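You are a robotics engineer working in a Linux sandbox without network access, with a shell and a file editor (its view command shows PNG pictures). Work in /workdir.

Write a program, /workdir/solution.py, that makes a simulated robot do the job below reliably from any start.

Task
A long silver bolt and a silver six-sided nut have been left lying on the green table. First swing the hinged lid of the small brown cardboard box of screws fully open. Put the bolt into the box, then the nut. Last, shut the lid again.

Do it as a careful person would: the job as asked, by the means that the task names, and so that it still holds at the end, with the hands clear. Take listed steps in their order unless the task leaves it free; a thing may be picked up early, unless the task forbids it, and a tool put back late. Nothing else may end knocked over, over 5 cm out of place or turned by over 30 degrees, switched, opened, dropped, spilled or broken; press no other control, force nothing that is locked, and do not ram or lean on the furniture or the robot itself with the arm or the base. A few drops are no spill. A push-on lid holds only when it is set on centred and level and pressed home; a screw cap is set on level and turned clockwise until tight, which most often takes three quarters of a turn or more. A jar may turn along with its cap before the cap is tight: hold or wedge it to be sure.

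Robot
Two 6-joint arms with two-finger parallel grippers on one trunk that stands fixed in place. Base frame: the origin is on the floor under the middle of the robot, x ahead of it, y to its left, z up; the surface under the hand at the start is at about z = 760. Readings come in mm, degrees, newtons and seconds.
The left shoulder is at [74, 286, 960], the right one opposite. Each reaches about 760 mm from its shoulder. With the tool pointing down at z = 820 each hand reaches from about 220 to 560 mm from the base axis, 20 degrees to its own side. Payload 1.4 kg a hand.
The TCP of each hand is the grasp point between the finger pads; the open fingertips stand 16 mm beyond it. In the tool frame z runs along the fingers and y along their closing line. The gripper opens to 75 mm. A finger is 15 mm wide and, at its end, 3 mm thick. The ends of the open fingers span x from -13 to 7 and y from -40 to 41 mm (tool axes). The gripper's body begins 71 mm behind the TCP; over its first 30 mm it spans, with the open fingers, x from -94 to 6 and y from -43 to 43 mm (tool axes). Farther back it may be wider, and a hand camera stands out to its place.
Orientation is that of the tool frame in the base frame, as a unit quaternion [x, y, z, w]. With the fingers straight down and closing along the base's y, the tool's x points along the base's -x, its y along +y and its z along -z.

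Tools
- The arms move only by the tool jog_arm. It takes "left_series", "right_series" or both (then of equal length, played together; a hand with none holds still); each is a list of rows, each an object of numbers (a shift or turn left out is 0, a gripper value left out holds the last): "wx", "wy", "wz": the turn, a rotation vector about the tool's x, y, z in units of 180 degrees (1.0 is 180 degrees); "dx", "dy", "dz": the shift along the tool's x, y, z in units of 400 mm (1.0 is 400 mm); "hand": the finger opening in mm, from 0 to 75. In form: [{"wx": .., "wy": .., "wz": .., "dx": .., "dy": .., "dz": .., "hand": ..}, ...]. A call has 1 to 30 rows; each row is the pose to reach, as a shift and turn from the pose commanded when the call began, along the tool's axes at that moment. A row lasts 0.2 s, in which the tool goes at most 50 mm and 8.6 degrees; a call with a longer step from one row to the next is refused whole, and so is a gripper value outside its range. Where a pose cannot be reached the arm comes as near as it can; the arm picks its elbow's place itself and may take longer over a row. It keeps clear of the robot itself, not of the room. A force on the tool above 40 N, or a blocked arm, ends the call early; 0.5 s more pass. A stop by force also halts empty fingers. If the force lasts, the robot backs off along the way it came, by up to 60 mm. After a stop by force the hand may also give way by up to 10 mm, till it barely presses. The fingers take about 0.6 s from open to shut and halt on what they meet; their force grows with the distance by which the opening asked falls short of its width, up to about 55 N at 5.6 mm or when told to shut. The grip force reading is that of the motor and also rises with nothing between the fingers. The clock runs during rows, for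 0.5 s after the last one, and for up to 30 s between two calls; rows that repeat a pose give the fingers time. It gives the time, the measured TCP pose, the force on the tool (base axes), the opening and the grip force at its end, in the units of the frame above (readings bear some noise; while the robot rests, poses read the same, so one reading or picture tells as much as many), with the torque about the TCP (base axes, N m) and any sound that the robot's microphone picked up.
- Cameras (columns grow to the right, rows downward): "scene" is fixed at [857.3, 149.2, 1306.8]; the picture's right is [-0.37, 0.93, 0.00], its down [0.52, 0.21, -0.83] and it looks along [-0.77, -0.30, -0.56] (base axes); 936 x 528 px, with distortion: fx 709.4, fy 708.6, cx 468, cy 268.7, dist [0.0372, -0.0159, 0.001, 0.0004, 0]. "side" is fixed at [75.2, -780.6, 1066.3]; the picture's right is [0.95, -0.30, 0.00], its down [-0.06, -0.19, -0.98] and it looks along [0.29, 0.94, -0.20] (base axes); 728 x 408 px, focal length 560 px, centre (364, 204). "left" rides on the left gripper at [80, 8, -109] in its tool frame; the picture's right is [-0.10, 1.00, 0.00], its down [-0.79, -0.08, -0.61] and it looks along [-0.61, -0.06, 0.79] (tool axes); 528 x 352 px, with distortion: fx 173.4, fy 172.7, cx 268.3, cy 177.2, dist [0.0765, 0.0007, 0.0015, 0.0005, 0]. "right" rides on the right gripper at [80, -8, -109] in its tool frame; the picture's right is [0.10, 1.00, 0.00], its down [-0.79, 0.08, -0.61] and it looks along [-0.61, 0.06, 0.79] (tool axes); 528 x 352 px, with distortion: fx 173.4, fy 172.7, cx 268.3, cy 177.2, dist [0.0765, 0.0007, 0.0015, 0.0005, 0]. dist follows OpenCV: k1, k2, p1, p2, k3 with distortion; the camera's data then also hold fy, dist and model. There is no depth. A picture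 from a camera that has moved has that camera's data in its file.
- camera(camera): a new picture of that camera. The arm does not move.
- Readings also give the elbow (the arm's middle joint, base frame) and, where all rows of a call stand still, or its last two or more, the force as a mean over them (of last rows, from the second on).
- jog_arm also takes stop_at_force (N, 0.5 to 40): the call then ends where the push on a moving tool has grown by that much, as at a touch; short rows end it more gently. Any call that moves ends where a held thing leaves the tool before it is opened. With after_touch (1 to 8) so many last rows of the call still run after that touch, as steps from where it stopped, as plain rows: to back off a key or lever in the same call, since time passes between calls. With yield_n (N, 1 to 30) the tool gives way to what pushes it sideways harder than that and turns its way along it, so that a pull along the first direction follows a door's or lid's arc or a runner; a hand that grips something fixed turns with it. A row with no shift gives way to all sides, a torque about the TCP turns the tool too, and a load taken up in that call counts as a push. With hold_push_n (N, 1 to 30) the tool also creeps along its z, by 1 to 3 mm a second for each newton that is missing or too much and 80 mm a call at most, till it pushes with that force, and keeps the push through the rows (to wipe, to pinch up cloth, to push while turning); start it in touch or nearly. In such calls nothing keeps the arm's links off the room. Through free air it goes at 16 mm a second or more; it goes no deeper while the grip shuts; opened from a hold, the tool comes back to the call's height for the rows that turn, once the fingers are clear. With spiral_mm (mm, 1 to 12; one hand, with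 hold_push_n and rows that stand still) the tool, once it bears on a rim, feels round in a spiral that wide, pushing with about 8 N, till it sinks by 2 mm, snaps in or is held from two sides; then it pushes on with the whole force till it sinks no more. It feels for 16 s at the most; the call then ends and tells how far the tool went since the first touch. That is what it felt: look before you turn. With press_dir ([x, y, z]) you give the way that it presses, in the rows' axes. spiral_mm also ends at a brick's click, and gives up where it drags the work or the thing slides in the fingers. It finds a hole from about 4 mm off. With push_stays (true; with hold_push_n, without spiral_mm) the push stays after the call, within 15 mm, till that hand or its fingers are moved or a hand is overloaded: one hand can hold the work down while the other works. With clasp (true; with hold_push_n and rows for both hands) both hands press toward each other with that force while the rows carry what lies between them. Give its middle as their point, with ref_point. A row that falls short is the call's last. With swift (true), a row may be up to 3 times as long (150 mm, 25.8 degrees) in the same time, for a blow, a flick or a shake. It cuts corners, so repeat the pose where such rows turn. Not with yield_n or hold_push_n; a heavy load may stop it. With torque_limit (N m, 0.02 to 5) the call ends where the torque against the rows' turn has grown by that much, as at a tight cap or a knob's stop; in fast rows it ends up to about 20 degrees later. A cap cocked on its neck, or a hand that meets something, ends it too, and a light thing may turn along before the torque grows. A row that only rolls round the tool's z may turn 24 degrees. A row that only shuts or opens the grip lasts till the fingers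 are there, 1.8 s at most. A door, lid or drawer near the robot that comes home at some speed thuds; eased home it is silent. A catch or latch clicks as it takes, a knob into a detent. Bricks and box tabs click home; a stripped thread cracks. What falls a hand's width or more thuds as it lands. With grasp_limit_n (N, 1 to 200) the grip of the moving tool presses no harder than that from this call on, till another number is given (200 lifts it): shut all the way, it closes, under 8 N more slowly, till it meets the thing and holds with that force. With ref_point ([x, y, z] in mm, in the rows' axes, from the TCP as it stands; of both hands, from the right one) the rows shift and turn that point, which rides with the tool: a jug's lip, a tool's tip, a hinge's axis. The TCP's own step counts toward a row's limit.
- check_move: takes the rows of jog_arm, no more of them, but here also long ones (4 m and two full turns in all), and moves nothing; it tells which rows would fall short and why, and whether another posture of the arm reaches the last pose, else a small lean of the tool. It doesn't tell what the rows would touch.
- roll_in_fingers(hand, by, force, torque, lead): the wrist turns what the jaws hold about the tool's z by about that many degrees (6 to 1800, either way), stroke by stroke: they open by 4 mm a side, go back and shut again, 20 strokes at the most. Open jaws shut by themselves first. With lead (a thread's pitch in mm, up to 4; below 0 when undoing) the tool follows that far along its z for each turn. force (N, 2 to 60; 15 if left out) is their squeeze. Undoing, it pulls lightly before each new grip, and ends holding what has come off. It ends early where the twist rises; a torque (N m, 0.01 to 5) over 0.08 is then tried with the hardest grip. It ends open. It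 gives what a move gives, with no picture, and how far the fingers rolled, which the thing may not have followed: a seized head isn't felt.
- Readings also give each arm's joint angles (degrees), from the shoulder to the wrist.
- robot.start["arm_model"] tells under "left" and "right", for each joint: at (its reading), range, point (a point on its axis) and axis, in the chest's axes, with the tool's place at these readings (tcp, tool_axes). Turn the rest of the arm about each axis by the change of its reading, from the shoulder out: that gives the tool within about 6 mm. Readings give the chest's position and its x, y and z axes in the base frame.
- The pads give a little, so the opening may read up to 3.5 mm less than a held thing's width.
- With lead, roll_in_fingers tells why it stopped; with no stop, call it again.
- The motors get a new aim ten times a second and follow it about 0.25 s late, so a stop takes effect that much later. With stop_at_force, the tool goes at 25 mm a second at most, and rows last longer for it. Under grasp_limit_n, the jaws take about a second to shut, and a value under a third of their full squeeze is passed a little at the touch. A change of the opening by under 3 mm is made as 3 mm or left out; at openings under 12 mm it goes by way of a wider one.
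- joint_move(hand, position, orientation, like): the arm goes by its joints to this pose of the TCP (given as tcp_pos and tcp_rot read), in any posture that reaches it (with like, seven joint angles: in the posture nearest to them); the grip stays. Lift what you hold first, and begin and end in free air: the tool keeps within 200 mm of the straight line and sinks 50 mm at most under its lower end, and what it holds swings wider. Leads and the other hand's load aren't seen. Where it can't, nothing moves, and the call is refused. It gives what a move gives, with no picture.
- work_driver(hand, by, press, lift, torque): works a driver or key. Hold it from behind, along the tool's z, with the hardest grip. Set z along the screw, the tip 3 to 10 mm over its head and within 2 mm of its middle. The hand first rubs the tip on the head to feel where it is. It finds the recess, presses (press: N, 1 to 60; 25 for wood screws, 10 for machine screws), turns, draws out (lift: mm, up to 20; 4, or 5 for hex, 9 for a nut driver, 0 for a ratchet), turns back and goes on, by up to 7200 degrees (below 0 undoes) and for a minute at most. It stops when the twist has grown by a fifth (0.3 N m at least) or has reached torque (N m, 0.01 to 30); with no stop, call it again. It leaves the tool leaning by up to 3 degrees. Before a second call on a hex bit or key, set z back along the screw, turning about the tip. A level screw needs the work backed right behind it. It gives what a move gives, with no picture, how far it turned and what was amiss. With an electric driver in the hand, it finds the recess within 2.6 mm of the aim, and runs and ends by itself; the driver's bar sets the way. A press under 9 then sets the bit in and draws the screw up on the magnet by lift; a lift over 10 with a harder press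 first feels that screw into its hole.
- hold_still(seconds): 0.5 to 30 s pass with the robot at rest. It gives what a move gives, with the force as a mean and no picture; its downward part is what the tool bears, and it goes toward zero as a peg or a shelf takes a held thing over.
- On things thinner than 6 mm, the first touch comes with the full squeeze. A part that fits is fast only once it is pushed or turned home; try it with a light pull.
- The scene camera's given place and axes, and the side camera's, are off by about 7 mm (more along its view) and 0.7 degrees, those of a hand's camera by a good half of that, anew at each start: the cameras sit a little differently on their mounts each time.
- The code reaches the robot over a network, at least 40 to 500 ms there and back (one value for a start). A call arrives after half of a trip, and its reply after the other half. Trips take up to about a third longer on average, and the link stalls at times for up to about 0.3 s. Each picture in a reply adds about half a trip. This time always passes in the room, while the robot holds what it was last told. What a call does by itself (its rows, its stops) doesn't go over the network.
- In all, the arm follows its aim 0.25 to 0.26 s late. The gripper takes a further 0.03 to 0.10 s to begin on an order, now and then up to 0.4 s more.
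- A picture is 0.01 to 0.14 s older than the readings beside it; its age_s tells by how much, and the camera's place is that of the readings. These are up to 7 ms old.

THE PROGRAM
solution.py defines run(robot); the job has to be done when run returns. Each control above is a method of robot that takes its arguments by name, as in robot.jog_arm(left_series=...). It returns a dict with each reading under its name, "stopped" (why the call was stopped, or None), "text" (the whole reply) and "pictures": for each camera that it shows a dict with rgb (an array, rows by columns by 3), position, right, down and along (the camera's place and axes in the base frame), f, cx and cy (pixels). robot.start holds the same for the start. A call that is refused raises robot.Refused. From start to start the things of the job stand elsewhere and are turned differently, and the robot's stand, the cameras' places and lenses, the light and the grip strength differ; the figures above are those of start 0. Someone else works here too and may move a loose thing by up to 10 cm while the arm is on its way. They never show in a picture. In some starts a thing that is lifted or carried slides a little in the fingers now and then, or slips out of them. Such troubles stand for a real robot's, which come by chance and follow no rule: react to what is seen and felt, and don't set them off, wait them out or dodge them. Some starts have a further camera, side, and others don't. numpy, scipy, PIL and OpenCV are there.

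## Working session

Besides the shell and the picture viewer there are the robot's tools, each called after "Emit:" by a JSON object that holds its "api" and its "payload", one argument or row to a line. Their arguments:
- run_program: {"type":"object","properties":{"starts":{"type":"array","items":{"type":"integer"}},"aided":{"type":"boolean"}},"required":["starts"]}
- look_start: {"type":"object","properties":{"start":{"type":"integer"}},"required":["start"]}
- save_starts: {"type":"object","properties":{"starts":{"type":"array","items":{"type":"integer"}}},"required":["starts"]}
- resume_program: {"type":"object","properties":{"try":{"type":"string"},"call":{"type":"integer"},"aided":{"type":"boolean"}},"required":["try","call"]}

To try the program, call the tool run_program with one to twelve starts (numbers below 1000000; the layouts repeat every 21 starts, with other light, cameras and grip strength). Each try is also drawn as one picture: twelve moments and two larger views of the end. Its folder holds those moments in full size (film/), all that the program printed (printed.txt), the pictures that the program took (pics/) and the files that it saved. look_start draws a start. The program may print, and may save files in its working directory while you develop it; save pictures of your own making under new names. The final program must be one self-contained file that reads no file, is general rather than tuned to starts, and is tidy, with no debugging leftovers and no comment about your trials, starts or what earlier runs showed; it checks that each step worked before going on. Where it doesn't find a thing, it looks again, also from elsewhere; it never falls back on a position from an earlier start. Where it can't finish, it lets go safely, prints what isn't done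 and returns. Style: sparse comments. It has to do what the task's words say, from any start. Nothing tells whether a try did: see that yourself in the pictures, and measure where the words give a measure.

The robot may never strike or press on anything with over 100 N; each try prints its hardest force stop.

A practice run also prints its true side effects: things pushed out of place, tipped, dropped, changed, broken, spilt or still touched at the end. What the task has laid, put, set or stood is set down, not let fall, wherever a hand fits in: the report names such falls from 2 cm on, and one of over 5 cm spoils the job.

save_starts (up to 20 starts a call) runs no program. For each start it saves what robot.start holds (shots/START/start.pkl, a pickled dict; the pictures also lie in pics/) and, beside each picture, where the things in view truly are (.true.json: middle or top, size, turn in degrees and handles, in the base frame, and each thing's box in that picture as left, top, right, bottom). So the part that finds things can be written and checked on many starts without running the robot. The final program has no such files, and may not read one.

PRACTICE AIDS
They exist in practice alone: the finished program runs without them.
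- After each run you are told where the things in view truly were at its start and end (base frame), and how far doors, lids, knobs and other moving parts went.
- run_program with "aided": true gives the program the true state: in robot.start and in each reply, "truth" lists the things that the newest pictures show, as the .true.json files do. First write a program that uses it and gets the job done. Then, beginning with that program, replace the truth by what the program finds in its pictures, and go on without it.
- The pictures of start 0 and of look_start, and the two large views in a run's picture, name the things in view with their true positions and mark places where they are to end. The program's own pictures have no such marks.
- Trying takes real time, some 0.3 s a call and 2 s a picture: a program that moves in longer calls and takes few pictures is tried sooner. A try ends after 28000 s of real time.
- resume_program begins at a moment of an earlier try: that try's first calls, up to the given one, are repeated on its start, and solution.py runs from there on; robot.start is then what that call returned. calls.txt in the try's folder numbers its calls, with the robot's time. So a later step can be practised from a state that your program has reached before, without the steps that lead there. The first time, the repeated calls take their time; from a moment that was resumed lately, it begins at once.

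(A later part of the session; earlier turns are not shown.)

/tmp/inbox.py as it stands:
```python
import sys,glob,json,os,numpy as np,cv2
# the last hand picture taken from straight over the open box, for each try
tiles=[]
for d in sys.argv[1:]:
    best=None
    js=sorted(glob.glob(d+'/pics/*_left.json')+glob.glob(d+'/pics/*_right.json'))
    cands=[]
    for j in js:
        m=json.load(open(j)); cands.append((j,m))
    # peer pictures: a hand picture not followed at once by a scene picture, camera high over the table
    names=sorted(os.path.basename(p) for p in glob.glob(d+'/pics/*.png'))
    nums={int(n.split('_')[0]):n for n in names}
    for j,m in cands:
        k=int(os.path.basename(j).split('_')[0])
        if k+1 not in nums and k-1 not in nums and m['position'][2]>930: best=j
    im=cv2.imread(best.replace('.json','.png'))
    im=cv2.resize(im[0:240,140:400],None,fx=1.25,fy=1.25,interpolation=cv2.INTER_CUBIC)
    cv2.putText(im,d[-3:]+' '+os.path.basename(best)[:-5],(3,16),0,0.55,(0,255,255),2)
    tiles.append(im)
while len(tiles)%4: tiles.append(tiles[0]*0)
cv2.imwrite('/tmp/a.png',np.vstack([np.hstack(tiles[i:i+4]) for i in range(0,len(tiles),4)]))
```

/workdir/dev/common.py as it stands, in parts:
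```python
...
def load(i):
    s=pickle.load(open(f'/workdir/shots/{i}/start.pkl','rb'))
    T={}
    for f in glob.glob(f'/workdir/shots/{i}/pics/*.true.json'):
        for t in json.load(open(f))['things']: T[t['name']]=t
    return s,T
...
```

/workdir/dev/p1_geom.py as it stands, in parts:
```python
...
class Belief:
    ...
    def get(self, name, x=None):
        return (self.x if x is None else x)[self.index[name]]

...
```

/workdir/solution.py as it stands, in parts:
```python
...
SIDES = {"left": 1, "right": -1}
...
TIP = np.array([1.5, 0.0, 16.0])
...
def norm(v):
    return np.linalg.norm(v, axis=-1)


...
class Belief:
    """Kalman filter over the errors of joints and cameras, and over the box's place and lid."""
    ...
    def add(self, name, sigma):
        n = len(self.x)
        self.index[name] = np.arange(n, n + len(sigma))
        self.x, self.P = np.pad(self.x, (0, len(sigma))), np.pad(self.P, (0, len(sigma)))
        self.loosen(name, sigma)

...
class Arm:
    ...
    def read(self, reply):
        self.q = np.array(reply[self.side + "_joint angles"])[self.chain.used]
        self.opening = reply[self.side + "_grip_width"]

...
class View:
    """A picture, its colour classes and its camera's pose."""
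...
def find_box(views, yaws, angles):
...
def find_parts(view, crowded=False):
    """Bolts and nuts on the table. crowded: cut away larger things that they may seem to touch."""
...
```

View /tmp/in029.png

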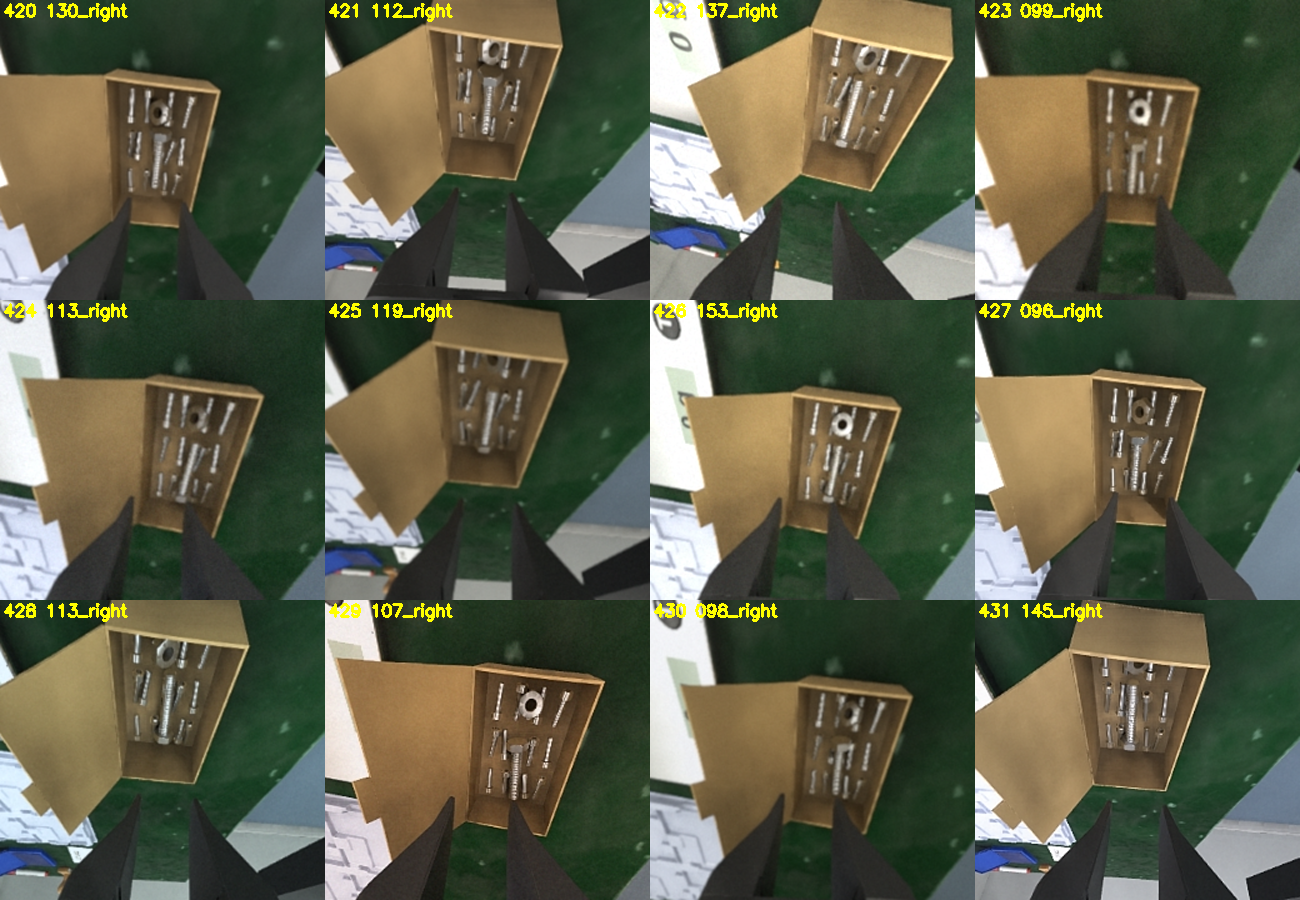

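Emit:
{"api": "run_program", "payload": {
  "starts": [432,433,434,435,436,437,438,439,440,447,450,452],
  "aided": false
}}

```text
start 432: the program ran to its end; ended at 297 s after 146 calls; force stops 0; side effects: none; picture: runs/030_start432/film.png
truly, at the start (base frame, mm): screw box lid middle [379.0, -50.0, 811.0], turned to -0.0 degrees (shut 0.0, open 115.0); spare bolt middle [443.0, 107.0, 769.0], turned -153.0 degrees; spare nut middle [452.0, -131.0, 764.0], turned 129.0 degrees; gauge zero key middle [519.0, -250.0, 921.0], slid to -0.0 (shut 0.0, open 2.0); box of screws middle [380.0, -50.0, 785.0], turned -90.0 degrees; orange gauge lifter middle [538.0, -225.0, 828.0], slid to -0.0 (shut 0.0, open 20.0); small steel-top scale tare button middle [514.0, -130.0, 779.0], slid to -0.0 (shut 0.0, open 2.0); thickness gauge middle [575.0, -250.0, 855.0], turned -90.0 degrees; small steel-top scale middle [600.0, -75.0, 769.0], turned -90.0 degrees; cell tray middle [655.0, 175.0, 766.0], turned -90.0 degrees; lot card middle [535.0, 410.0, 760.0], turned -97.0 degrees
truly, at the end (base frame, mm): screw box lid middle [379.0, -50.0, 811.0], turned to -0.0 degrees (shut 0.0, open 115.0); gauge zero key middle [519.0, -250.0, 921.0], slid to -0.0 (shut 0.0, open 2.0); orange gauge lifter middle [538.0, -225.0, 828.0], slid to -0.0 (shut 0.0, open 20.0); lot card middle [535.0, 410.0, 760.0], turned -97.0 degrees; thickness gauge middle [575.0, -250.0, 855.0], turned -90.0 degrees; box of screws middle [380.0, -50.0, 785.0], turned -90.0 degrees; small steel-top scale tare button middle [514.0, -130.0, 779.0], slid to -0.0 (shut 0.0, open 2.0); insulating tape strip middle [502.0, 515.0, 763.0], turned -90.0 degrees; tape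 liner plate middle [513.0, 538.0, 761.0], turned -90.0 degrees; blue tester clamp middle [614.0, -461.0, 816.0], turned to 61.9 degrees (shut 0.0, open 62.0); insulating tape strip middle [502.0, 561.0, 763.0], turned -90.0 degrees; ink pad middle [664.0, 420.0, 767.0], turned -90.0 degrees; cell tray middle [655.0, 175.0, 766.0], turned -90.0 degrees; rubber stamp middle [615.0, 545.0, 799.0], turned -76.0 degrees; small steel-top scale middle [600.0, -75.0, 769.0], turned -90.0 degrees
truly, parts that move: screw box lid turns from 0 (shut) to 115 (open) degrees: -0 at the start, -0 to 114.8 on the way, -0 at the end; gauge zero key slides from 0 (shut) to 2 (open) mm: -0 at the start, -0 to -0 on the way, -0 at the end; orange gauge lifter slides from 0 (shut) to 20 (open) mm: -0 at the start, -0 to -0 on the way, -0 at the end; small steel-top scale tare button slides from 0 (shut) to 2 (open) mm: -0 at the start, -0 to -0 on the way, -0 at the end; blue tester clamp turns from 0 (shut) to 62 (open) degrees: 61.9 at the start, 61.9 to 61.9 on the way, 61.9 at the end; tester power switch turns from -22 (shut) to 22 (open) degrees: 22 at the start, 22 to 22 on the way, 22 at the end; cell tabs turns from 0 (shut) to 20 (open) degrees: -0 at the start, -0 to -0 on the way, -0 at the end
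Done: the bolt and the nut are in the box, and its lid is shut.

start 433: the program ran to its end; ended at 194 s after 109 calls; force stops 0; side effects: none; picture: runs/030_start433/film.png
truly, at the start (base frame, mm): screw box lid middle [429.0, 50.0, 811.0], turned to -0.0 degrees (shut 0.0, open 115.0); spare bolt middle [401.0, 211.0, 769.0], turned 156.0 degrees; spare nut middle [491.0, -133.0, 764.0], turned 2.0 degrees; box of screws middle [430.0, 50.0, 785.0], turned -90.0 degrees; gauge zero key middle [569.0, -150.0, 921.0], slid to -0.0 (shut 0.0, open 2.0); orange gauge lifter middle [588.0, -125.0, 828.0], slid to -0.0 (shut 0.0, open 20.0); small steel-top scale tare button middle [564.0, -30.0, 779.0], slid to -0.0 (shut 0.0, open 2.0); thickness gauge middle [625.0, -150.0, 855.0], turned -90.0 degrees
truly, at the end (base frame, mm): screw box lid middle [429.0, 50.0, 811.0], turned to -0.0 degrees (shut 0.0, open 115.0); gauge zero key middle [569.0, -150.0, 921.0], slid to -0.0 (shut 0.0, open 2.0); box of screws middle [430.0, 50.0, 785.0], turned -90.0 degrees; orange gauge lifter middle [588.0, -125.0, 828.0], slid to -0.0 (shut 0.0, open 20.0); blue tester clamp middle [664.0, -361.0, 816.0], turned to 61.9 degrees (shut 0.0, open 62.0); thickness gauge middle [625.0, -150.0, 855.0], turned -90.0 degrees; lot card middle [585.0, 510.0, 760.0], turned -97.0 degrees; tester power switch middle [687.0, -278.0, 801.0], turned to 22.0 degrees (shut -22.0, open 22.0); small steel-top scale tare button middle [564.0, -30.0, 779.0], slid to -0.0 (shut 0.0, open 2.0); battery cell middle [277.0, -727.0, 862.0], turned -88.0 degrees; insulating tape strip middle [552.0, 615.0, 763.0], turned -90.0 degrees; cell tray middle [705.0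, 275.0, 766.0], turned -90.0 degrees
truly, parts that move: screw box lid turns from 0 (shut) to 115 (open) degrees: -0 at the start, -0 to 114.9 on the way, -0 at the end; gauge zero key slides from 0 (shut) to 2 (open) mm: -0 at the start, -0 to -0 on the way, -0 at the end; orange gauge lifter slides from 0 (shut) to 20 (open) mm: -0 at the start, -0 to -0 on the way, -0 at the end; small steel-top scale tare button slides from 0 (shut) to 2 (open) mm: -0 at the start, -0 to -0 on the way, -0 at the end; blue tester clamp turns from 0 (shut) to 62 (open) degrees: 61.9 at the start, 61.9 to 61.9 on the way, 61.9 at the end; tester power switch turns from -22 (shut) to 22 (open) degrees: 22 at the start, 22 to 22 on the way, 22 at the end; top pedestal drawer slides from 0 (shut) to 455 (open) mm: 0 at the start, 0 to 0 on the way, 0 at the end
Done: the bolt and the nut are in the box, and its lid is shut.

start 434: the program ran to its end; ended at 184 s after 106 calls; force stops 0; side effects: none; picture: runs/030_start434/film.png
truly, at the start (base frame, mm): screw box lid middle [429.0, 0.0, 811.0], turned to -0.0 degrees (shut 0.0, open 115.0); spare bolt middle [327.0, 64.0, 769.0], turned 8.0 degrees; spare nut middle [370.0, -107.0, 764.0], turned 66.0 degrees; box of screws middle [430.0, 0.0, 785.0], turned -90.0 degrees; gauge zero key middle [569.0, -200.0, 921.0], slid to -0.0 (shut 0.0, open 2.0); small steel-top scale tare button middle [564.0, -80.0, 779.0], slid to -0.0 (shut 0.0, open 2.0); orange gauge lifter middle [588.0, -175.0, 828.0], slid to -0.0 (shut 0.0, open 20.0); thickness gauge middle [625.0, -200.0, 855.0], turned -90.0 degrees; small steel-top scale middle [650.0, -25.0, 769.0], turned -90.0 degrees
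truly, at the end (base frame, mm): screw box lid middle [429.0, 0.0, 811.0], turned to 0.2 degrees (shut 0.0, open 115.0); gauge zero key middle [569.0, -200.0, 921.0], slid to -0.0 (shut 0.0, open 2.0); orange gauge lifter middle [588.0, -175.0, 828.0], slid to -0.0 (shut 0.0, open 20.0); lot card middle [585.0, 460.0, 760.0], turned -97.0 degrees; thickness gauge middle [625.0, -200.0, 855.0], turned -90.0 degrees; box of screws middle [430.0, 0.0, 785.0], turned -90.0 degrees; blue tester clamp middle [664.0, -411.0, 816.0], turned to 61.9 degrees (shut 0.0, open 62.0); small steel-top scale tare button middle [564.0, -80.0, 779.0], slid to -0.0 (shut 0.0, open 2.0); insulating tape strip middle [552.0, 565.0, 763.0], turned -90.0 degrees; tape liner plate middle [563.0, 588.0, 761.0], turned -90.0 degrees; insulating tape strip middle [552.0, 611.0, 763.0], turned -90.0 degrees
truly, parts that move: screw box lid turns from 0 (shut) to 115 (open) degrees: -0 at the start, -0 to 115.9 on the way, 0.2 at the end; gauge zero key slides from 0 (shut) to 2 (open) mm: -0 at the start, -0 to -0 on the way, -0 at the end; small steel-top scale tare button slides from 0 (shut) to 2 (open) mm: -0 at the start, -0 to -0 on the way, -0 at the end; orange gauge lifter slides from 0 (shut) to 20 (open) mm: -0 at the start, -0 to -0 on the way, -0 at the end; blue tester clamp turns from 0 (shut) to 62 (open) degrees: 61.9 at the start, 61.9 to 61.9 on the way, 61.9 at the end; tester power switch turns from -22 (shut) to 22 (open) degrees: 22 at the start, 22 to 22 on the way, 22 at the end
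Done: the bolt and the nut are in the box, and its lid is shut.

start 435: the program ran to its end; ended at 200 s after 104 calls; force stops 0; side effects: none; picture: runs/030_start435/film.png
truly, at the start (base frame, mm): screw box lid middle [429.0, -50.0, 811.0], turned to -0.0 degrees (shut 0.0, open 115.0); spare bolt middle [330.0, 71.0, 769.0], turned -143.0 degrees; spare nut middle [381.0, -232.0, 764.0], turned -47.0 degrees; box of screws middle [430.0, -50.0, 785.0], turned -90.0 degrees; gauge zero key middle [569.0, -250.0, 921.0], slid to -0.0 (shut 0.0, open 2.0); orange gauge lifter middle [588.0, -225.0, 828.0], slid to -0.0 (shut 0.0, open 20.0); small steel-top scale tare button middle [564.0, -130.0, 779.0], slid to -0.0 (shut 0.0, open 2.0); thickness gauge middle [625.0, -250.0, 855.0], turned -90.0 degrees; small steel-top scale middle [650.0, -75.0, 769.0], turned -90.0 degrees
truly, at the end (base frame, mm): screw box lid middle [429.0, -50.0, 811.0], turned to -0.0 degrees (shut 0.0, open 115.0); gauge zero key middle [569.0, -250.0, 921.0], slid to -0.0 (shut 0.0, open 2.0); orange gauge lifter middle [588.0, -225.0, 828.0], slid to -0.0 (shut 0.0, open 20.0); box of screws middle [430.0, -50.0, 785.0], turned -90.0 degrees; lot card middle [585.0, 410.0, 760.0], turned -97.0 degrees; thickness gauge middle [625.0, -250.0, 855.0], turned -90.0 degrees; small steel-top scale tare button middle [564.0, -130.0, 779.0], slid to -0.0 (shut 0.0, open 2.0); insulating tape strip middle [552.0, 515.0, 763.0], turned -90.0 degrees; tape liner plate middle [563.0, 538.0, 761.0], turned -90.0 degrees; insulating tape strip middle [552.0, 561.0, 763.0], turned -90.0 degrees; blue tester clamp middle [664.0, -461.0, 816.0], turned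 to 61.9 degrees (shut 0.0, open 62.0)
truly, parts that move: screw box lid turns from 0 (shut) to 115 (open) degrees: -0 at the start, -0 to 115 on the way, -0 at the end; gauge zero key slides from 0 (shut) to 2 (open) mm: -0 at the start, -0 to -0 on the way, -0 at the end; orange gauge lifter slides from 0 (shut) to 20 (open) mm: -0 at the start, -0 to -0 on the way, -0 at the end; small steel-top scale tare button slides from 0 (shut) to 2 (open) mm: -0 at the start, -0 to -0 on the way, -0 at the end; blue tester clamp turns from 0 (shut) to 62 (open) degrees: 61.9 at the start, 61.9 to 61.9 on the way, 61.9 at the end
Done: the bolt and the nut are in the box, and its lid is shut.

start 436: the program ran to its end; ended at 211 s after 105 calls; force stops 0; side effects: none; picture: runs/030_start436/film.png
truly, at the start (base frame, mm): screw box lid middle [479.0, -50.0, 811.0], turned to -0.0 degrees (shut 0.0, open 115.0); spare bolt middle [448.0, 67.0, 769.0], turned -66.0 degrees; spare nut middle [399.0, -212.0, 764.0], turned -152.0 degrees; box of screws middle [480.0, -50.0, 785.0], turned -90.0 degrees; gauge zero key middle [619.0, -250.0, 921.0], slid to -0.0 (shut 0.0, open 2.0); orange gauge lifter middle [638.0, -225.0, 828.0], slid to -0.0 (shut 0.0, open 20.0); small steel-top scale tare button middle [614.0, -130.0, 779.0], slid to -0.0 (shut 0.0, open 2.0); thickness gauge middle [675.0, -250.0, 855.0], turned -90.0 degrees
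truly, at the end (base frame, mm): screw box lid middle [479.0, -50.0, 811.0], turned to -0.0 degrees (shut 0.0, open 115.0); gauge zero key middle [619.0, -250.0, 921.0], slid to -0.0 (shut 0.0, open 2.0); orange gauge lifter middle [638.0, -225.0, 828.0], slid to -0.0 (shut 0.0, open 20.0); box of screws middle [480.0, -50.0, 785.0], turned -90.0 degrees; small steel-top scale tare button middle [614.0, -130.0, 779.0], slid to -0.0 (shut 0.0, open 2.0); thickness gauge middle [675.0, -250.0, 855.0], turned -90.0 degrees; lot card middle [635.0, 410.0, 760.0], turned -97.0 degrees; insulating tape strip middle [602.0, 515.0, 763.0], turned -90.0 degrees; tape liner plate middle [613.0, 538.0, 761.0], turned -90.0 degrees; insulating tape strip middle [602.0, 561.0, 763.0], turned -90.0 degrees; blue tester clamp middle [714.0, -461.0, 816.0], turned to 61.9 degrees (shut 0.0, open 62.0)
truly, parts that move: screw box lid turns from 0 (shut) to 115 (open) degrees: -0 at the start, -0 to 113.8 on the way, -0 at the end; gauge zero key slides from 0 (shut) to 2 (open) mm: -0 at the start, -0 to -0 on the way, -0 at the end; orange gauge lifter slides from 0 (shut) to 20 (open) mm: -0 at the start, -0 to -0 on the way, -0 at the end; small steel-top scale tare button slides from 0 (shut) to 2 (open) mm: -0 at the start, -0 to -0 on the way, -0 at the end; blue tester clamp turns from 0 (shut) to 62 (open) degrees: 61.9 at the start, 61.9 to 61.9 on the way, 61.9 at the end
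Done: the bolt and the nut are in the box, and its lid is shut.

start 437: the program ran to its end; ended at 202 s after 114 calls; force stops 0; side effects: none; picture: runs/030_start437/film.png
truly, at the start (base frame, mm): screw box lid middle [429.0, -50.0, 811.0], turned to -0.0 degrees (shut 0.0, open 115.0); spare bolt middle [366.0, 47.0, 769.0], turned -3.0 degrees; spare nut middle [390.0, -339.0, 764.0], turned 9.0 degrees; gauge zero key middle [569.0, -250.0, 921.0], slid to -0.0 (shut 0.0, open 2.0); box of screws middle [430.0, -50.0, 785.0], turned -90.0 degrees; orange gauge lifter middle [588.0, -225.0, 828.0], slid to -0.0 (shut 0.0, open 20.0); small steel-top scale tare button middle [564.0, -130.0, 779.0], slid to -0.0 (shut 0.0, open 2.0); thickness gauge middle [625.0, -250.0, 855.0], turned -90.0 degrees
truly, at the end (base frame, mm): screw box lid middle [429.0, -50.0, 811.0], turned to -0.0 degrees (shut 0.0, open 115.0); gauge zero key middle [569.0, -250.0, 921.0], slid to -0.0 (shut 0.0, open 2.0); orange gauge lifter middle [588.0, -225.0, 828.0], slid to -0.0 (shut 0.0, open 20.0); box of screws middle [430.0, -50.0, 785.0], turned -90.0 degrees; thickness gauge middle [625.0, -250.0, 855.0], turned -90.0 degrees; lot card middle [585.0, 410.0, 760.0], turned -97.0 degrees; small steel-top scale tare button middle [564.0, -130.0, 779.0], slid to -0.0 (shut 0.0, open 2.0); insulating tape strip middle [552.0, 515.0, 763.0], turned -90.0 degrees; tape liner plate middle [563.0, 538.0, 761.0], turned -90.0 degrees; insulating tape strip middle [552.0, 561.0, 763.0], turned -90.0 degrees; blue tester clamp middle [664.0, -461.0, 816.0], turned to 61.9 degrees (shut 0.0, open 62.0); tester power switch middle [687.0, -378.0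, 801.0], turned to 22.0 degrees (shut -22.0, open 22.0)
truly, parts that move: screw box lid turns from 0 (shut) to 115 (open) degrees: -0 at the start, -0 to 114.8 on the way, -0 at the end; gauge zero key slides from 0 (shut) to 2 (open) mm: -0 at the start, -0 to -0 on the way, -0 at the end; orange gauge lifter slides from 0 (shut) to 20 (open) mm: -0 at the start, -0 to -0 on the way, -0 at the end; small steel-top scale tare button slides from 0 (shut) to 2 (open) mm: -0 at the start, -0 to -0 on the way, -0 at the end; blue tester clamp turns from 0 (shut) to 62 (open) degrees: 61.9 at the start, 61.9 to 61.9 on the way, 61.9 at the end; tester power switch turns from -22 (shut) to 22 (open) degrees: 22 at the start, 22 to 22 on the way, 22 at the end
Done: the bolt and the nut are in the box, and its lid is shut.

start 438: the program ran to its end; ended at 260 s after 130 calls; force stops 0; side effects: none; picture: runs/030_start438/film.png
truly, at the start (base frame, mm): screw box lid middle [429.0, 0.0, 811.0], turned to -0.0 degrees (shut 0.0, open 115.0); spare bolt middle [314.0, 111.0, 769.0], turned 122.0 degrees; spare nut middle [434.0, -83.0, 764.0], turned -67.0 degrees; box of screws middle [430.0, 0.0, 785.0], turned -90.0 degrees; gauge zero key middle [569.0, -200.0, 921.0], slid to -0.0 (shut 0.0, open 2.0); small steel-top scale tare button middle [564.0, -80.0, 779.0], slid to -0.0 (shut 0.0, open 2.0); orange gauge lifter middle [588.0, -175.0, 828.0], slid to -0.0 (shut 0.0, open 20.0); thickness gauge middle [625.0, -200.0, 855.0], turned -90.0 degrees
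truly, at the end (base frame, mm): screw box lid middle [430.0, 0.0, 811.0], turned to -0.0 degrees (shut 0.0, open 115.0); gauge zero key middle [569.0, -200.0, 921.0], slid to -0.0 (shut 0.0, open 2.0); orange gauge lifter middle [588.0, -175.0, 828.0], slid to -0.0 (shut 0.0, open 20.0); lot card middle [585.0, 460.0, 760.0], turned -97.0 degrees; thickness gauge middle [625.0, -200.0, 855.0], turned -90.0 degrees; box of screws middle [431.0, 0.0, 785.0], turned -90.0 degrees; small steel-top scale tare button middle [564.0, -80.0, 779.0], slid to -0.0 (shut 0.0, open 2.0); blue tester clamp middle [664.0, -411.0, 816.0], turned to 61.9 degrees (shut 0.0, open 62.0); insulating tape strip middle [552.0, 565.0, 763.0], turned -90.0 degrees; tape liner plate middle [563.0, 588.0, 761.0], turned -90.0 degrees; insulating tape strip middle [552.0, 611.0, 763.0], turned -90.0 degrees; cell tray middle [705.0, 225.0, 766.0], turned -90.0 degrees
truly, parts that move: screw box lid turns from 0 (shut) to 115 (open) degrees: -0 at the start, -0 to 116.6 on the way, -0 at the end; gauge zero key slides from 0 (shut) to 2 (open) mm: -0 at the start, -0 to -0 on the way, -0 at the end; small steel-top scale tare button slides from 0 (shut) to 2 (open) mm: -0 at the start, -0 to -0 on the way, -0 at the end; orange gauge lifter slides from 0 (shut) to 20 (open) mm: -0 at the start, -0 to -0 on the way, -0 at the end; blue tester clamp turns from 0 (shut) to 62 (open) degrees: 61.9 at the start, 61.9 to 61.9 on the way, 61.9 at the end
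Done: the bolt and the nut are in the box, and its lid is shut.

start 439: the program ran to its end; ended at 184 s after 111 calls; force stops 0; side effects: none; picture: runs/030_start439/film.png
truly, at the start (base frame, mm): screw box lid middle [429.0, 0.0, 811.0], turned to -0.0 degrees (shut 0.0, open 115.0); spare bolt middle [324.0, 136.0, 769.0], turned -3.0 degrees; box of screws top [430.0, 0.0, 761.0], turned -90.0 degrees; spare nut middle [412.0, -113.0, 764.0], turned 121.0 degrees; box of screws middle [430.0, 0.0, 785.0], turned -90.0 degrees; gauge zero key middle [569.0, -200.0, 921.0], slid to -0.0 (shut 0.0, open 2.0); small steel-top scale tare button middle [564.0, -80.0, 779.0], slid to -0.0 (shut 0.0, open 2.0); orange gauge lifter middle [588.0, -175.0, 828.0], slid to -0.0 (shut 0.0, open 20.0); thickness gauge middle [625.0, -200.0, 855.0], turned -90.0 degrees; small steel-top scale middle [650.0, -25.0, 769.0], turned -90.0 degrees
truly, at the end (base frame, mm): screw box lid middle [429.0, 0.0, 811.0], turned to -0.0 degrees (shut 0.0, open 115.0); box of screws top [430.0, 0.0, 761.0], turned -90.0 degrees; gauge zero key middle [569.0, -200.0, 921.0], slid to -0.0 (shut 0.0, open 2.0); orange gauge lifter middle [588.0, -175.0, 828.0], slid to -0.0 (shut 0.0, open 20.0); lot card middle [585.0, 460.0, 760.0], turned -97.0 degrees; thickness gauge middle [625.0, -200.0, 855.0], turned -90.0 degrees; box of screws middle [430.0, 0.0, 785.0], turned -90.0 degrees; blue tester clamp middle [664.0, -411.0, 816.0], turned to 61.9 degrees (shut 0.0, open 62.0); small steel-top scale tare button middle [564.0, -80.0, 779.0], slid to -0.0 (shut 0.0, open 2.0); insulating tape strip middle [552.0, 565.0, 763.0], turned -90.0 degrees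; tape liner plate middle [563.0, 588.0, 761.0], turned -90.0 degrees; insulating tape strip middle [552.0, 611.0, 763.0], turned -90.0 degrees
truly, parts that move: screw box lid turns from 0 (shut) to 115 (open) degrees: -0 at the start, -0 to 115.4 on the way, -0 at the end; gauge zero key slides from 0 (shut) to 2 (open) mm: -0 at the start, -0 to -0 on the way, -0 at the end; small steel-top scale tare button slides from 0 (shut) to 2 (open) mm: -0 at the start, -0 to -0 on the way, -0 at the end; orange gauge lifter slides from 0 (shut) to 20 (open) mm: -0 at the start, -0 to -0 on the way, -0 at the end; blue tester clamp turns from 0 (shut) to 62 (open) degrees: 61.9 at the start, 61.9 to 61.9 on the way, 61.9 at the end
Done: the bolt and the nut are in the box, and its lid is shut.

start 440: the program ran to its end; ended at 167 s after 104 calls; force stops 0; side effects: none; picture: runs/030_start440/film.png
truly, at the start (base frame, mm): screw box lid middle [429.0, -50.0, 811.0], turned to -0.0 degrees (shut 0.0, open 115.0); spare bolt middle [401.0, 61.0, 769.0], turned -38.0 degrees; box of screws top [430.0, -50.0, 761.0], turned -90.0 degrees; spare nut middle [293.0, -242.0, 764.0], turned 146.0 degrees; gauge zero key middle [569.0, -250.0, 921.0], slid to -0.0 (shut 0.0, open 2.0); box of screws middle [430.0, -50.0, 785.0], turned -90.0 degrees; orange gauge lifter middle [588.0, -225.0, 828.0], slid to -0.0 (shut 0.0, open 20.0); small steel-top scale tare button middle [564.0, -130.0, 779.0], slid to -0.0 (shut 0.0, open 2.0); thickness gauge middle [625.0, -250.0, 855.0], turned -90.0 degrees; small steel-top scale middle [650.0, -75.0, 769.0], turned -90.0 degrees
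truly, at the end (base frame, mm): screw box lid middle [429.0, -50.0, 811.0], turned to -0.0 degrees (shut 0.0, open 115.0); box of screws top [430.0, -50.0, 761.0], turned -90.0 degrees; gauge zero key middle [569.0, -250.0, 921.0], slid to -0.0 (shut 0.0, open 2.0); orange gauge lifter middle [588.0, -225.0, 828.0], slid to -0.0 (shut 0.0, open 20.0); box of screws middle [430.0, -50.0, 785.0], turned -90.0 degrees; thickness gauge middle [625.0, -250.0, 855.0], turned -90.0 degrees; small steel-top scale tare button middle [564.0, -130.0, 779.0], slid to -0.0 (shut 0.0, open 2.0); lot card middle [585.0, 410.0, 760.0], turned -97.0 degrees; insulating tape strip middle [552.0, 515.0, 763.0], turned -90.0 degrees; tape liner plate middle [563.0, 538.0, 761.0], turned -90.0 degrees; insulating tape strip middle [552.0, 561.0, 763.0], turned -90.0 degrees; blue tester clamp middle [664.0, -461.0, 816.0], turned to 61.9 degrees (shut 0.0, open 62.0)
truly, parts that move: screw box lid turns from 0 (shut) to 115 (open) degrees: -0 at the start, -0 to 115.8 on the way, -0 at the end; gauge zero key slides from 0 (shut) to 2 (open) mm: -0 at the start, -0 to -0 on the way, -0 at the end; orange gauge lifter slides from 0 (shut) to 20 (open) mm: -0 at the start, -0 to -0 on the way, -0 at the end; small steel-top scale tare button slides from 0 (shut) to 2 (open) mm: -0 at the start, -0 to -0 on the way, -0 at the end; blue tester clamp turns from 0 (shut) to 62 (open) degrees: 61.9 at the start, 61.9 to 61.9 on the way, 61.9 at the end
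Done: the bolt and the nut are in the box, and its lid is shut.

start 447: the program ran to its end; ended at 270 s after 149 calls; force stops 0; side effects: none; picture: runs/030_start447/film.png
truly, at the start (base frame, mm): screw box lid middle [429.0, 0.0, 811.0], turned to -0.0 degrees (shut 0.0, open 115.0); spare bolt middle [511.0, 43.0, 769.0], turned -77.0 degrees; box of screws top [430.0, 0.0, 761.0], turned -90.0 degrees; spare nut middle [467.0, -284.0, 764.0], turned -41.0 degrees; gauge zero key middle [569.0, -200.0, 921.0], slid to -0.0 (shut 0.0, open 2.0); box of screws middle [430.0, 0.0, 785.0], turned -90.0 degrees; orange gauge lifter middle [588.0, -175.0, 828.0], slid to -0.0 (shut 0.0, open 20.0); small steel-top scale tare button middle [564.0, -80.0, 779.0], slid to -0.0 (shut 0.0, open 2.0); insulating tape strip middle [552.0, 565.0, 763.0], turned -90.0 degrees; thickness gauge middle [625.0, -200.0, 855.0], turned -90.0 degrees; lot card middle [585.0, 460.0, 760.0], turned -97.0 degrees; tape liner plate middle [563.0, 588.0, 761.0], turned -90.0 degrees; insulating tape strip middle [552.0, 611.0, 763.0], turned -90.0 degrees
truly, at the end (base frame, mm): screw box lid middle [430.0, 0.0, 811.0], turned to -0.0 degrees (shut 0.0, open 115.0); box of screws top [431.0, 0.0, 761.0], turned -90.0 degrees; gauge zero key middle [569.0, -200.0, 921.0], slid to -0.0 (shut 0.0, open 2.0); orange gauge lifter middle [588.0, -175.0, 828.0], slid to -0.0 (shut 0.0, open 20.0); thickness gauge middle [625.0, -200.0, 855.0], turned -90.0 degrees; lot card middle [585.0, 460.0, 760.0], turned -97.0 degrees; blue tester clamp middle [664.0, -411.0, 816.0], turned to 61.9 degrees (shut 0.0, open 62.0); box of screws middle [431.0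, 0.0, 785.0], turned -90.0 degrees; small steel-top scale tare button middle [564.0, -80.0, 779.0], slid to -0.0 (shut 0.0, open 2.0); insulating tape strip middle [552.0, 565.0, 763.0], turned -90.0 degrees; tape liner plate middle [563.0, 588.0, 761.0], turned -90.0 degrees; insulating tape strip middle [552.0, 611.0, 763.0], turned -90.0 degrees; cell tray middle [705.0, 225.0, 766.0], turned -90.0 degrees
truly, parts that move: screw box lid turns from 0 (shut) to 115 (open) degrees: -0 at the start, -0 to 113.8 on the way, -0 at the end; gauge zero key slides from 0 (shut) to 2 (open) mm: -0 at the start, -0 to -0 on the way, -0 at the end; orange gauge lifter slides from 0 (shut) to 20 (open) mm: -0 at the start, -0 to -0 on the way, -0 at the end; small steel-top scale tare button slides from 0 (shut) to 2 (open) mm: -0 at the start, -0 to -0 on the way, -0 at the end; blue tester clamp turns from 0 (shut) to 62 (open) degrees: 61.9 at the start, 61.9 to 61.9 on the way, 61.9 at the end; cell tabs turns from 0 (shut) to 20 (open) degrees: -0 at the start, -0 to -0 on the way, -0 at the end; top pedestal drawer slides from 0 (shut) to 455 (open) mm: 0 at the start, 0 to 0 on the way, 0 at the end
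Done: the bolt and the nut are in the box, and its lid is shut.

start 450: the program ran to its end; ended at 174 s after 111 calls; force stops 0; side effects: none; picture: runs/030_start450/film.png
truly, at the start (base frame, mm): screw box lid middle [429.0, 0.0, 811.0], turned to -0.0 degrees (shut 0.0, open 115.0); spare bolt middle [467.0, 89.0, 769.0], turned -159.0 degrees; box of screws top [430.0, 0.0, 761.0], turned -90.0 degrees; spare nut middle [404.0, -161.0, 764.0], turned -101.0 degrees; gauge zero key middle [569.0, -200.0, 921.0], slid to -0.0 (shut 0.0, open 2.0); box of screws middle [430.0, 0.0, 785.0], turned -90.0 degrees; orange gauge lifter middle [588.0, -175.0, 828.0], slid to -0.0 (shut 0.0, open 20.0); small steel-top scale tare button middle [564.0, -80.0, 779.0], slid to -0.0 (shut 0.0, open 2.0); thickness gauge middle [625.0, -200.0, 855.0], turned -90.0 degrees; small steel-top scale middle [650.0, -25.0, 769.0], turned -90.0 degrees
truly, at the end (base frame, mm): screw box lid middle [429.0, 0.0, 811.0], turned to -0.0 degrees (shut 0.0, open 115.0); box of screws top [430.0, 0.0, 761.0], turned -90.0 degrees; gauge zero key middle [569.0, -200.0, 921.0], slid to -0.0 (shut 0.0, open 2.0); orange gauge lifter middle [588.0, -175.0, 828.0], slid to -0.0 (shut 0.0, open 20.0); thickness gauge middle [625.0, -200.0, 855.0], turned -90.0 degrees; lot card middle [585.0, 460.0, 760.0], turned -97.0 degrees; blue tester clamp middle [664.0, -411.0, 816.0], turned to 61.9 degrees (shut 0.0, open 62.0); box of screws middle [430.0, 0.0, 785.0], turned -90.0 degrees; small steel-top scale tare button middle [564.0, -80.0, 779.0], slid to -0.0 (shut 0.0, open 2.0); tester power switch middle [687.0, -328.0, 801.0], turned to 22.0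 degrees (shut -22.0, open 22.0); insulating tape strip middle [552.0, 565.0, 763.0], turned -90.0 degrees; tape liner plate middle [563.0, 588.0, 761.0], turned -90.0 degrees; insulating tape strip middle [552.0, 611.0, 763.0], turned -90.0 degrees; cell tray middle [705.0, 225.0, 766.0], turned -90.0 degrees
truly, parts that move: screw box lid turns from 0 (shut) to 115 (open) degrees: -0 at the start, -0 to 116 on the way, -0 at the end; gauge zero key slides from 0 (shut) to 2 (open) mm: -0 at the start, -0 to -0 on the way, -0 at the end; orange gauge lifter slides from 0 (shut) to 20 (open) mm: -0 at the start, -0 to -0 on the way, -0 at the end; small steel-top scale tare button slides from 0 (shut) to 2 (open) mm: -0 at the start, -0 to -0 on the way, -0 at the end; blue tester clamp turns from 0 (shut) to 62 (open) degrees: 61.9 at the start, 61.9 to 61.9 on the way, 61.9 at the end; tester power switch turns from -22 (shut) to 22 (open) degrees: 22 at the start, 22 to 22 on the way, 22 at the end
Done: the bolt and the nut are in the box, and its lid is shut.

start 452: the program ran to its end; ended at 276 s after 140 calls; force stops 0; side effects: none; picture: runs/030_start452/film.png
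truly, at the start (base frame, mm): screw box lid middle [479.0, 0.0, 811.0], turned to -0.0 degrees (shut 0.0, open 115.0); spare bolt middle [492.0, 219.0, 769.0], turned 41.0 degrees; spare nut middle [553.0, -113.0, 764.0], turned -91.0 degrees; box of screws middle [480.0, 0.0, 785.0], turned -90.0 degrees; gauge zero key middle [619.0, -200.0, 921.0], slid to -0.0 (shut 0.0, open 2.0); small steel-top scale tare button middle [614.0, -80.0, 779.0], slid to -0.0 (shut 0.0, open 2.0); orange gauge lifter middle [638.0, -175.0, 828.0], slid to -0.0 (shut 0.0, open 20.0)
truly, at the end (base frame, mm): screw box lid middle [479.0, 0.0, 811.0], turned to -0.0 degrees (shut 0.0, open 115.0); gauge zero key middle [619.0, -200.0, 921.0], slid to -0.0 (shut 0.0, open 2.0); box of screws middle [480.0, 0.0, 785.0], turned -90.0 degrees; orange gauge lifter middle [638.0, -175.0, 828.0], slid to -0.0 (shut 0.0, open 20.0); lot card middle [635.0, 460.0, 760.0], turned -97.0 degrees; thickness gauge middle [675.0, -200.0, 855.0], turned -90.0 degrees; insulating tape strip middle [602.0, 565.0, 763.0], turned -90.0 degrees; small steel-top scale tare button middle [614.0, -80.0, 779.0], slid to -0.0 (shut 0.0, open 2.0); blue tester clamp middle [714.0, -411.0, 816.0], turned to 61.9 degrees (shut 0.0, open 62.0)
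truly, parts that move: screw box lid turns from 0 (shut) to 115 (open) degrees: -0 at the start, -0 to 116.6 on the way, -0 at the end; gauge zero key slides from 0 (shut) to 2 (open) mm: -0 at the start, -0 to -0 on the way, -0 at the end; small steel-top scale tare button slides from 0 (shut) to 2 (open) mm: -0 at the start, -0 to -0 on the way, -0 at the end; orange gauge lifter slides from 0 (shut) to 20 (open) mm: -0 at the start, -0 to -0 on the way, -0 at the end; tester power switch turns from -22 (shut) to 22 (open) degrees: 22 at the start, 22 to 22 on the way, 22 at the end; blue tester clamp turns from 0 (shut) to 62 (open) degrees: 61.9 at the start, 61.9 to 61.9 on the way, 61.9 at the end; top pedestal drawer slides from 0 (shut) to 455 (open) mm: 0 at the start, 0 to 0 on the way, 0 at the end
Done: the bolt and the nut are in the box, and its lid is shut.
```

```bash
cd /workdir; python /tmp/inbox.py runs/030_start4*; cp /tmp/a.png /tmp/in030.png; cat > /tmp/w21.py <<'E'
import sys,glob,json,os,numpy as np,cv2
sys.dont_write_bytecode=True
ns={}; exec(open('/workdir/solution.py').read(),ns); globals().update(ns)
for d in sorted(glob.glob('/workdir/runs/029_start*')+glob.glob('/workdir/runs/030_start*')):
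    B=Belief(); B.add('box',[30,30,10]); B.add('lid',[2]); known=False; last={}; ev=[]; lowprev=False
    for j in sorted(glob.glob(d+'/pics/*.json')):
        k,name=os.path.basename(j)[:-5].split('_'); m=json.load(open(j))
        if name=='scene':
            m['rgb']=cv2.imread(j[:-5]+'.png')[:,:,::-1]; v=View('scene',m,B)
            if not known: known=find_box([v],range(-30,31,15),[0])
            for s in find_parts(v):
                if s.whole and (s.part not in last or norm(s.centre-last[s.part])>12):
                    ev.append('%s@%d(%d,%d)'%(s.part.name[0],int(k),*s.centre[:2])); last[s.part]=s.centre
        elif name in SIDES:
            # height of the fingertips, from the camera's pose
            A=np.array([m['right'],m['down'],m['along']]); sg=SIDES[name]
            E=np.array([[-0.10*sg,1,0],[-0.79,-0.08*sg,-0.61],[-0.61,-0.06*sg,0.79]])
            tip=np.array(m['position'])+A.T@E@(TIP-[80,8*sg,-109]); low=tip[2]<778
            if low and not lowprev: ev.append('GRASP@%d(%d,%d)'%(int(k),*tip[:2]))
            lowprev=low
    print(d[-3:],' '.join(ev))
E
python /tmp/w21.py
```

```text
420 n@0(317,-259) b@0(311,29) GRASP@45(315,21) GRASP@74(314,51) GRASP@111(328,-258)
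421 b@0(489,214) n@0(357,-118) GRASP@54(483,243) GRASP@94(342,-90)
422 b@0(389,257) n@0(429,-140) GRASP@84(377,265) GRASP@120(425,-149)
423 n@0(447,-211) b@0(390,132) GRASP@45(381,126) GRASP@82(437,-227)
424 b@0(360,135) n@0(431,-111) GRASP@43(347,124) n@80(476,-157) GRASP@96(473,-157)
425 n@0(339,-117) b@0(412,144) GRASP@46(402,156) n@85(307,-189) GRASP@98(300,-179)
426 b@0(501,44) n@0(459,-283) b@11(504,80) b@21(506,102) b@57(351,-146) GRASP@97(357,-138) GRASP@137(469,-282)
427 n@0(315,-242) b@0(318,42) GRASP@43(325,40) GRASP@79(319,-249)
428 n@0(310,16) b@0(489,179) GRASP@43(491,160) n@81(338,-71) GRASP@95(341,-75)
429 n@0(408,-143) b@0(470,102) GRASP@49(461,78) GRASP@86(402,-157)
430 b@0(338,119) n@0(385,-249) GRASP@47(335,127) GRASP@80(382,-246)
431 b@0(486,215) n@0(554,-112) GRASP@16(550,-119) n@35(407,-148) GRASP@82(489,212) GRASP@125(405,-155)
432 b@0(435,104) n@23(444,-131) GRASP@27(452,-138) n@46(331,-197) b@94(427,169) GRASP@98(431,169) GRASP@133(338,-205)
433 b@0(400,207) n@0(495,-132) GRASP@50(398,209) GRASP@89(489,-137)
434 b@0(324,62) n@0(370,-107) GRASP@45(321,64) GRASP@85(372,-113)
435 b@0(322,63) n@0(372,-236) GRASP@46(330,73) GRASP@84(380,-238)
436 b@0(445,53) n@0(394,-224) GRASP@46(448,81) GRASP@85(402,-210)
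437 n@0(380,-335) b@0(356,48) GRASP@62(366,46) GRASP@95(387,-342)
438 b@0(319,117) b@52(307,63) GRASP@68(305,63) GRASP@111(429,-81)
439 n@0(414,-111) b@0(326,136) GRASP@43(316,135) n@81(401,-169) GRASP@91(406,-174)
440 n@0(297,-242) b@0(406,56) b@37(351,53) GRASP@47(346,60) GRASP@80(295,-241)
447 n@0(462,-261) b@0(507,58) b@11(469,116) GRASP@27(473,88) b@47(359,169) GRASP@83(353,148) GRASP@119(469,-285)
450 n@0(407,-168) GRASP@45(462,80) GRASP@87(404,-157)
452 n@0(563,-99) b@0(498,228) GRASP@20(551,-122) n@42(416,-136) GRASP@84(486,211) GRASP@124(405,-159)
```

View /tmp/in030.png

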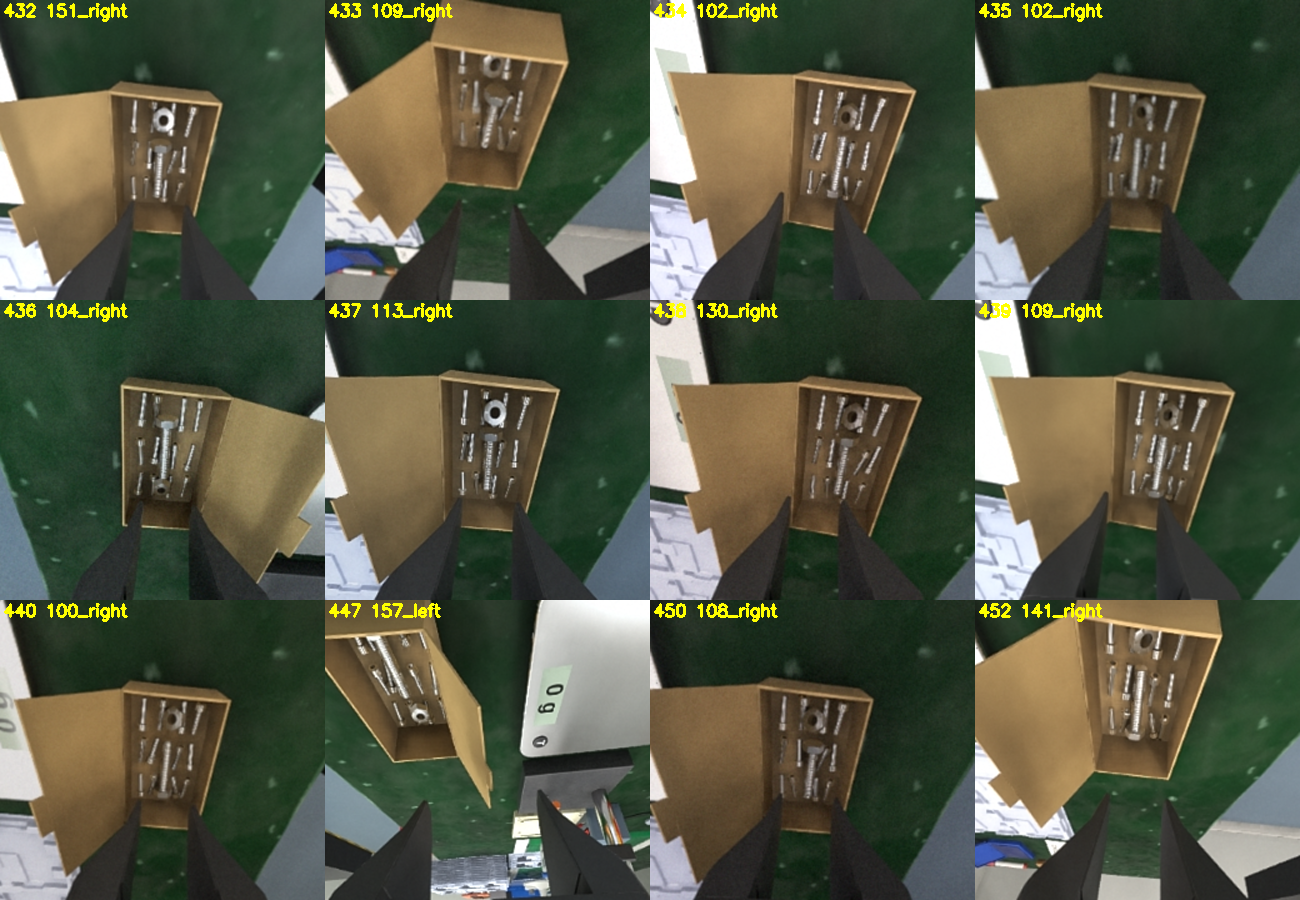

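```bash
cd /workdir; for s in 029_start420 029_start422 030_start437; do ls runs/$s/pics | grep png | grep -v "side" | sed 's/.png//; s/_scene/s/; s/_left/L/; s/_right/R/' | tr '\n' ' '; echo; echo; done; sed -n 38,56p runs/029_start420/calls.txt | awk '{printf "%s:%s%s ", $1, $2, substr($4,1,1)}'
```

```text
000L 000R 000s 004s 006R 007L 010R 011s 013R 014s 018R 019s 022R 023s 026R 027s 029R 030s 034s 036R 037L 040L 041s 043L 045L 048L 057s 059R 060L 063R 064s 068R 074R 076R 083R 084s 092R 095s 097R 098L 101R 102s 106R 111R 114R 120R 121s 130R 132s 134R 135L 138R 139s 147s 149R 150L 

000L 000R 000s 004s 006R 007L 010L 011s 014L 015s 018L 019s 022s 024R 025L 028L 029s 031L 032s 035L 036s 039s 041R 042L 045L 046s 051L 052s 055L 056s 059L 060s 062L 063s 067s 069R 070L 073L 074s 078L 084L 086L 092L 093s 104L 107s 109R 110L 113R 114s 118R 120R 122R 128R 129s 137R 139s 141R 142L 145L 146s 156s 158R 159L 

000L 000R 000s 004s 006R 007L 010R 011s 013R 014s 018R 019s 022s 024R 025L 028R 029s 031R 032s 035R 036s 039R 040s 042R 043s 047s 049R 050L 053R 054s 059R 062R 064R 071R 072s 080R 083s 085R 086L 089R 090s 093R 095R 097R 104R 105s 113R 115s 117R 118L 121R 122s 130s 132R 133L 

38:68.3c 39:69.7j 40:69.8c 41:71.3j 42:72.7j 43:74.8j 44:76.2j 45:77.5j 46:83.0j 47:83.2c 48:83.4c 49:83.6c 50:83.8c 51:96.0j 52:96.1c 53:96.3c 54:98.4j 55:99.3j 56:100.1j 
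```

```bash
cd /workdir; python - <<'E'
import cv2,numpy as np
n=[('029_start420',k) for k in ('045_left','048_left','057_scene','063_right')]+[('029_start422',k) for k in ('019_scene','022_scene','036_scene','039_scene')]+[('030_start437',k) for k in ('019_scene','022_scene','043_scene','047_scene')]
ims=[cv2.putText(cv2.resize(cv2.imread(f'runs/{r}/pics/{k}.png'),(400,250),interpolation=cv2.INTER_AREA),r[-3:]+' '+k,(5,18),0,.55,(0,255,255),1) for r,k in n]
cv2.imwrite('/tmp/a.png',np.vstack([np.hstack(ims[i:i+4]) for i in (0,4,8)]))
E
cp solution.py dev/bak/final_v2.py; cat > solution.py <<'E'
def run(robot):
    print([l for l in robot.start.get("text", "").split("\n") if "stop" in l or "grip_width" in l or "left_tcp_pos" in l or "sound" in l or "hear" in l])
E
```

```text
(no output)
```

Emit:
{"api": "resume_program", "payload": {
  "try": "029_start420",
  "call": 44
}}

```text
start 420: the program ran to its end; ended at 76 s after 0 calls; force stops 0; side effects: none; picture: runs/031_start420/film.png
truly, at the start (base frame, mm): screw box lid middle [429.0, -50.0, 811.0], turned to -0.0 degrees (shut 0.0, open 115.0); spare bolt middle [322.0, 33.0, 769.0], turned 78.0 degrees; box of screws top [430.0, -50.0, 761.0], turned -90.0 degrees; spare nut middle [328.0, -259.0, 764.0], turned -26.0 degrees; gauge zero key middle [569.0, -250.0, 921.0], slid to -0.0 (shut 0.0, open 2.0); box of screws middle [430.0, -50.0, 785.0], turned -90.0 degrees; orange gauge lifter middle [588.0, -225.0, 828.0], slid to -0.0 (shut 0.0, open 20.0); small steel-top scale tare button middle [564.0, -130.0, 779.0], slid to -0.0 (shut 0.0, open 2.0); thickness gauge middle [625.0, -250.0, 855.0], turned -90.0 degrees; small steel-top scale middle [650.0, -75.0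, 769.0], turned -90.0 degrees
truly, at the end (base frame, mm): screw box lid middle [484.0, -50.0, 843.0], turned to 118.4 degrees (shut 0.0, open 115.0); spare bolt middle [320.0, 36.0, 769.0], turned 76.0 degrees; box of screws top [430.0, -50.0, 761.0], turned -90.0 degrees; spare nut middle [328.0, -259.0, 764.0], turned -26.0 degrees; M5 socket screw middle [406.0, -15.0, 765.0], turned -17.0 degrees; M5 socket screw middle [406.0, -50.0, 765.0], turned 173.0 degrees; M5 socket screw middle [438.0, -16.0, 765.0], turned -12.0 degrees; M5 socket screw middle [422.0, -48.0, 765.0], turned -8.0 degrees; box of screws middle [430.0, -50.0, 785.0], turned -90.0 degrees; M5 socket screw middle [454.0, -15.0, 765.0], turned 172.0 degrees; M5 socket screw middle [438.0, -52.0, 765.0], turned 172.0 degrees; M5 socket screw middle [406.0, -84.0, 765.0], turned -17.0 degrees; M5 socket screw middle [422.0, -84.0, 765.0], turned 167.0 degrees; M5 socket screw middle [454.0, -52.0, 765.0], turned -18.0 degrees; M5 socket screw middle [438.0, -85.0, 765.0], turned -14.0 degrees; M5 socket screw middle [454.0, -83.0, 765.0], turned 166.0 degrees
truly, parts that move: screw box lid turns from 0 (shut) to 115 (open) degrees: -0 at the start, -0 to 118.4 on the way, 118.4 at the end; gauge zero key slides from 0 (shut) to 2 (open) mm: -0 at the start, -0 to -0 on the way, -0 at the end; orange gauge lifter slides from 0 (shut) to 20 (open) mm: -0 at the start, -0 to -0 on the way, -0 at the end; small steel-top scale tare button slides from 0 (shut) to 2 (open) mm: -0 at the start, -0 to -0 on the way, -0 at the end; blue tester clamp turns from 0 (shut) to 62 (open) degrees: 61.9 at the start, 61.9 to 61.9 on the way, 61.9 at the end
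['left_tcp_pos: [314.6, 21.1, 803.8]', 'left_grip_width: 9.9', 'right_grip_width: 75.1']
```

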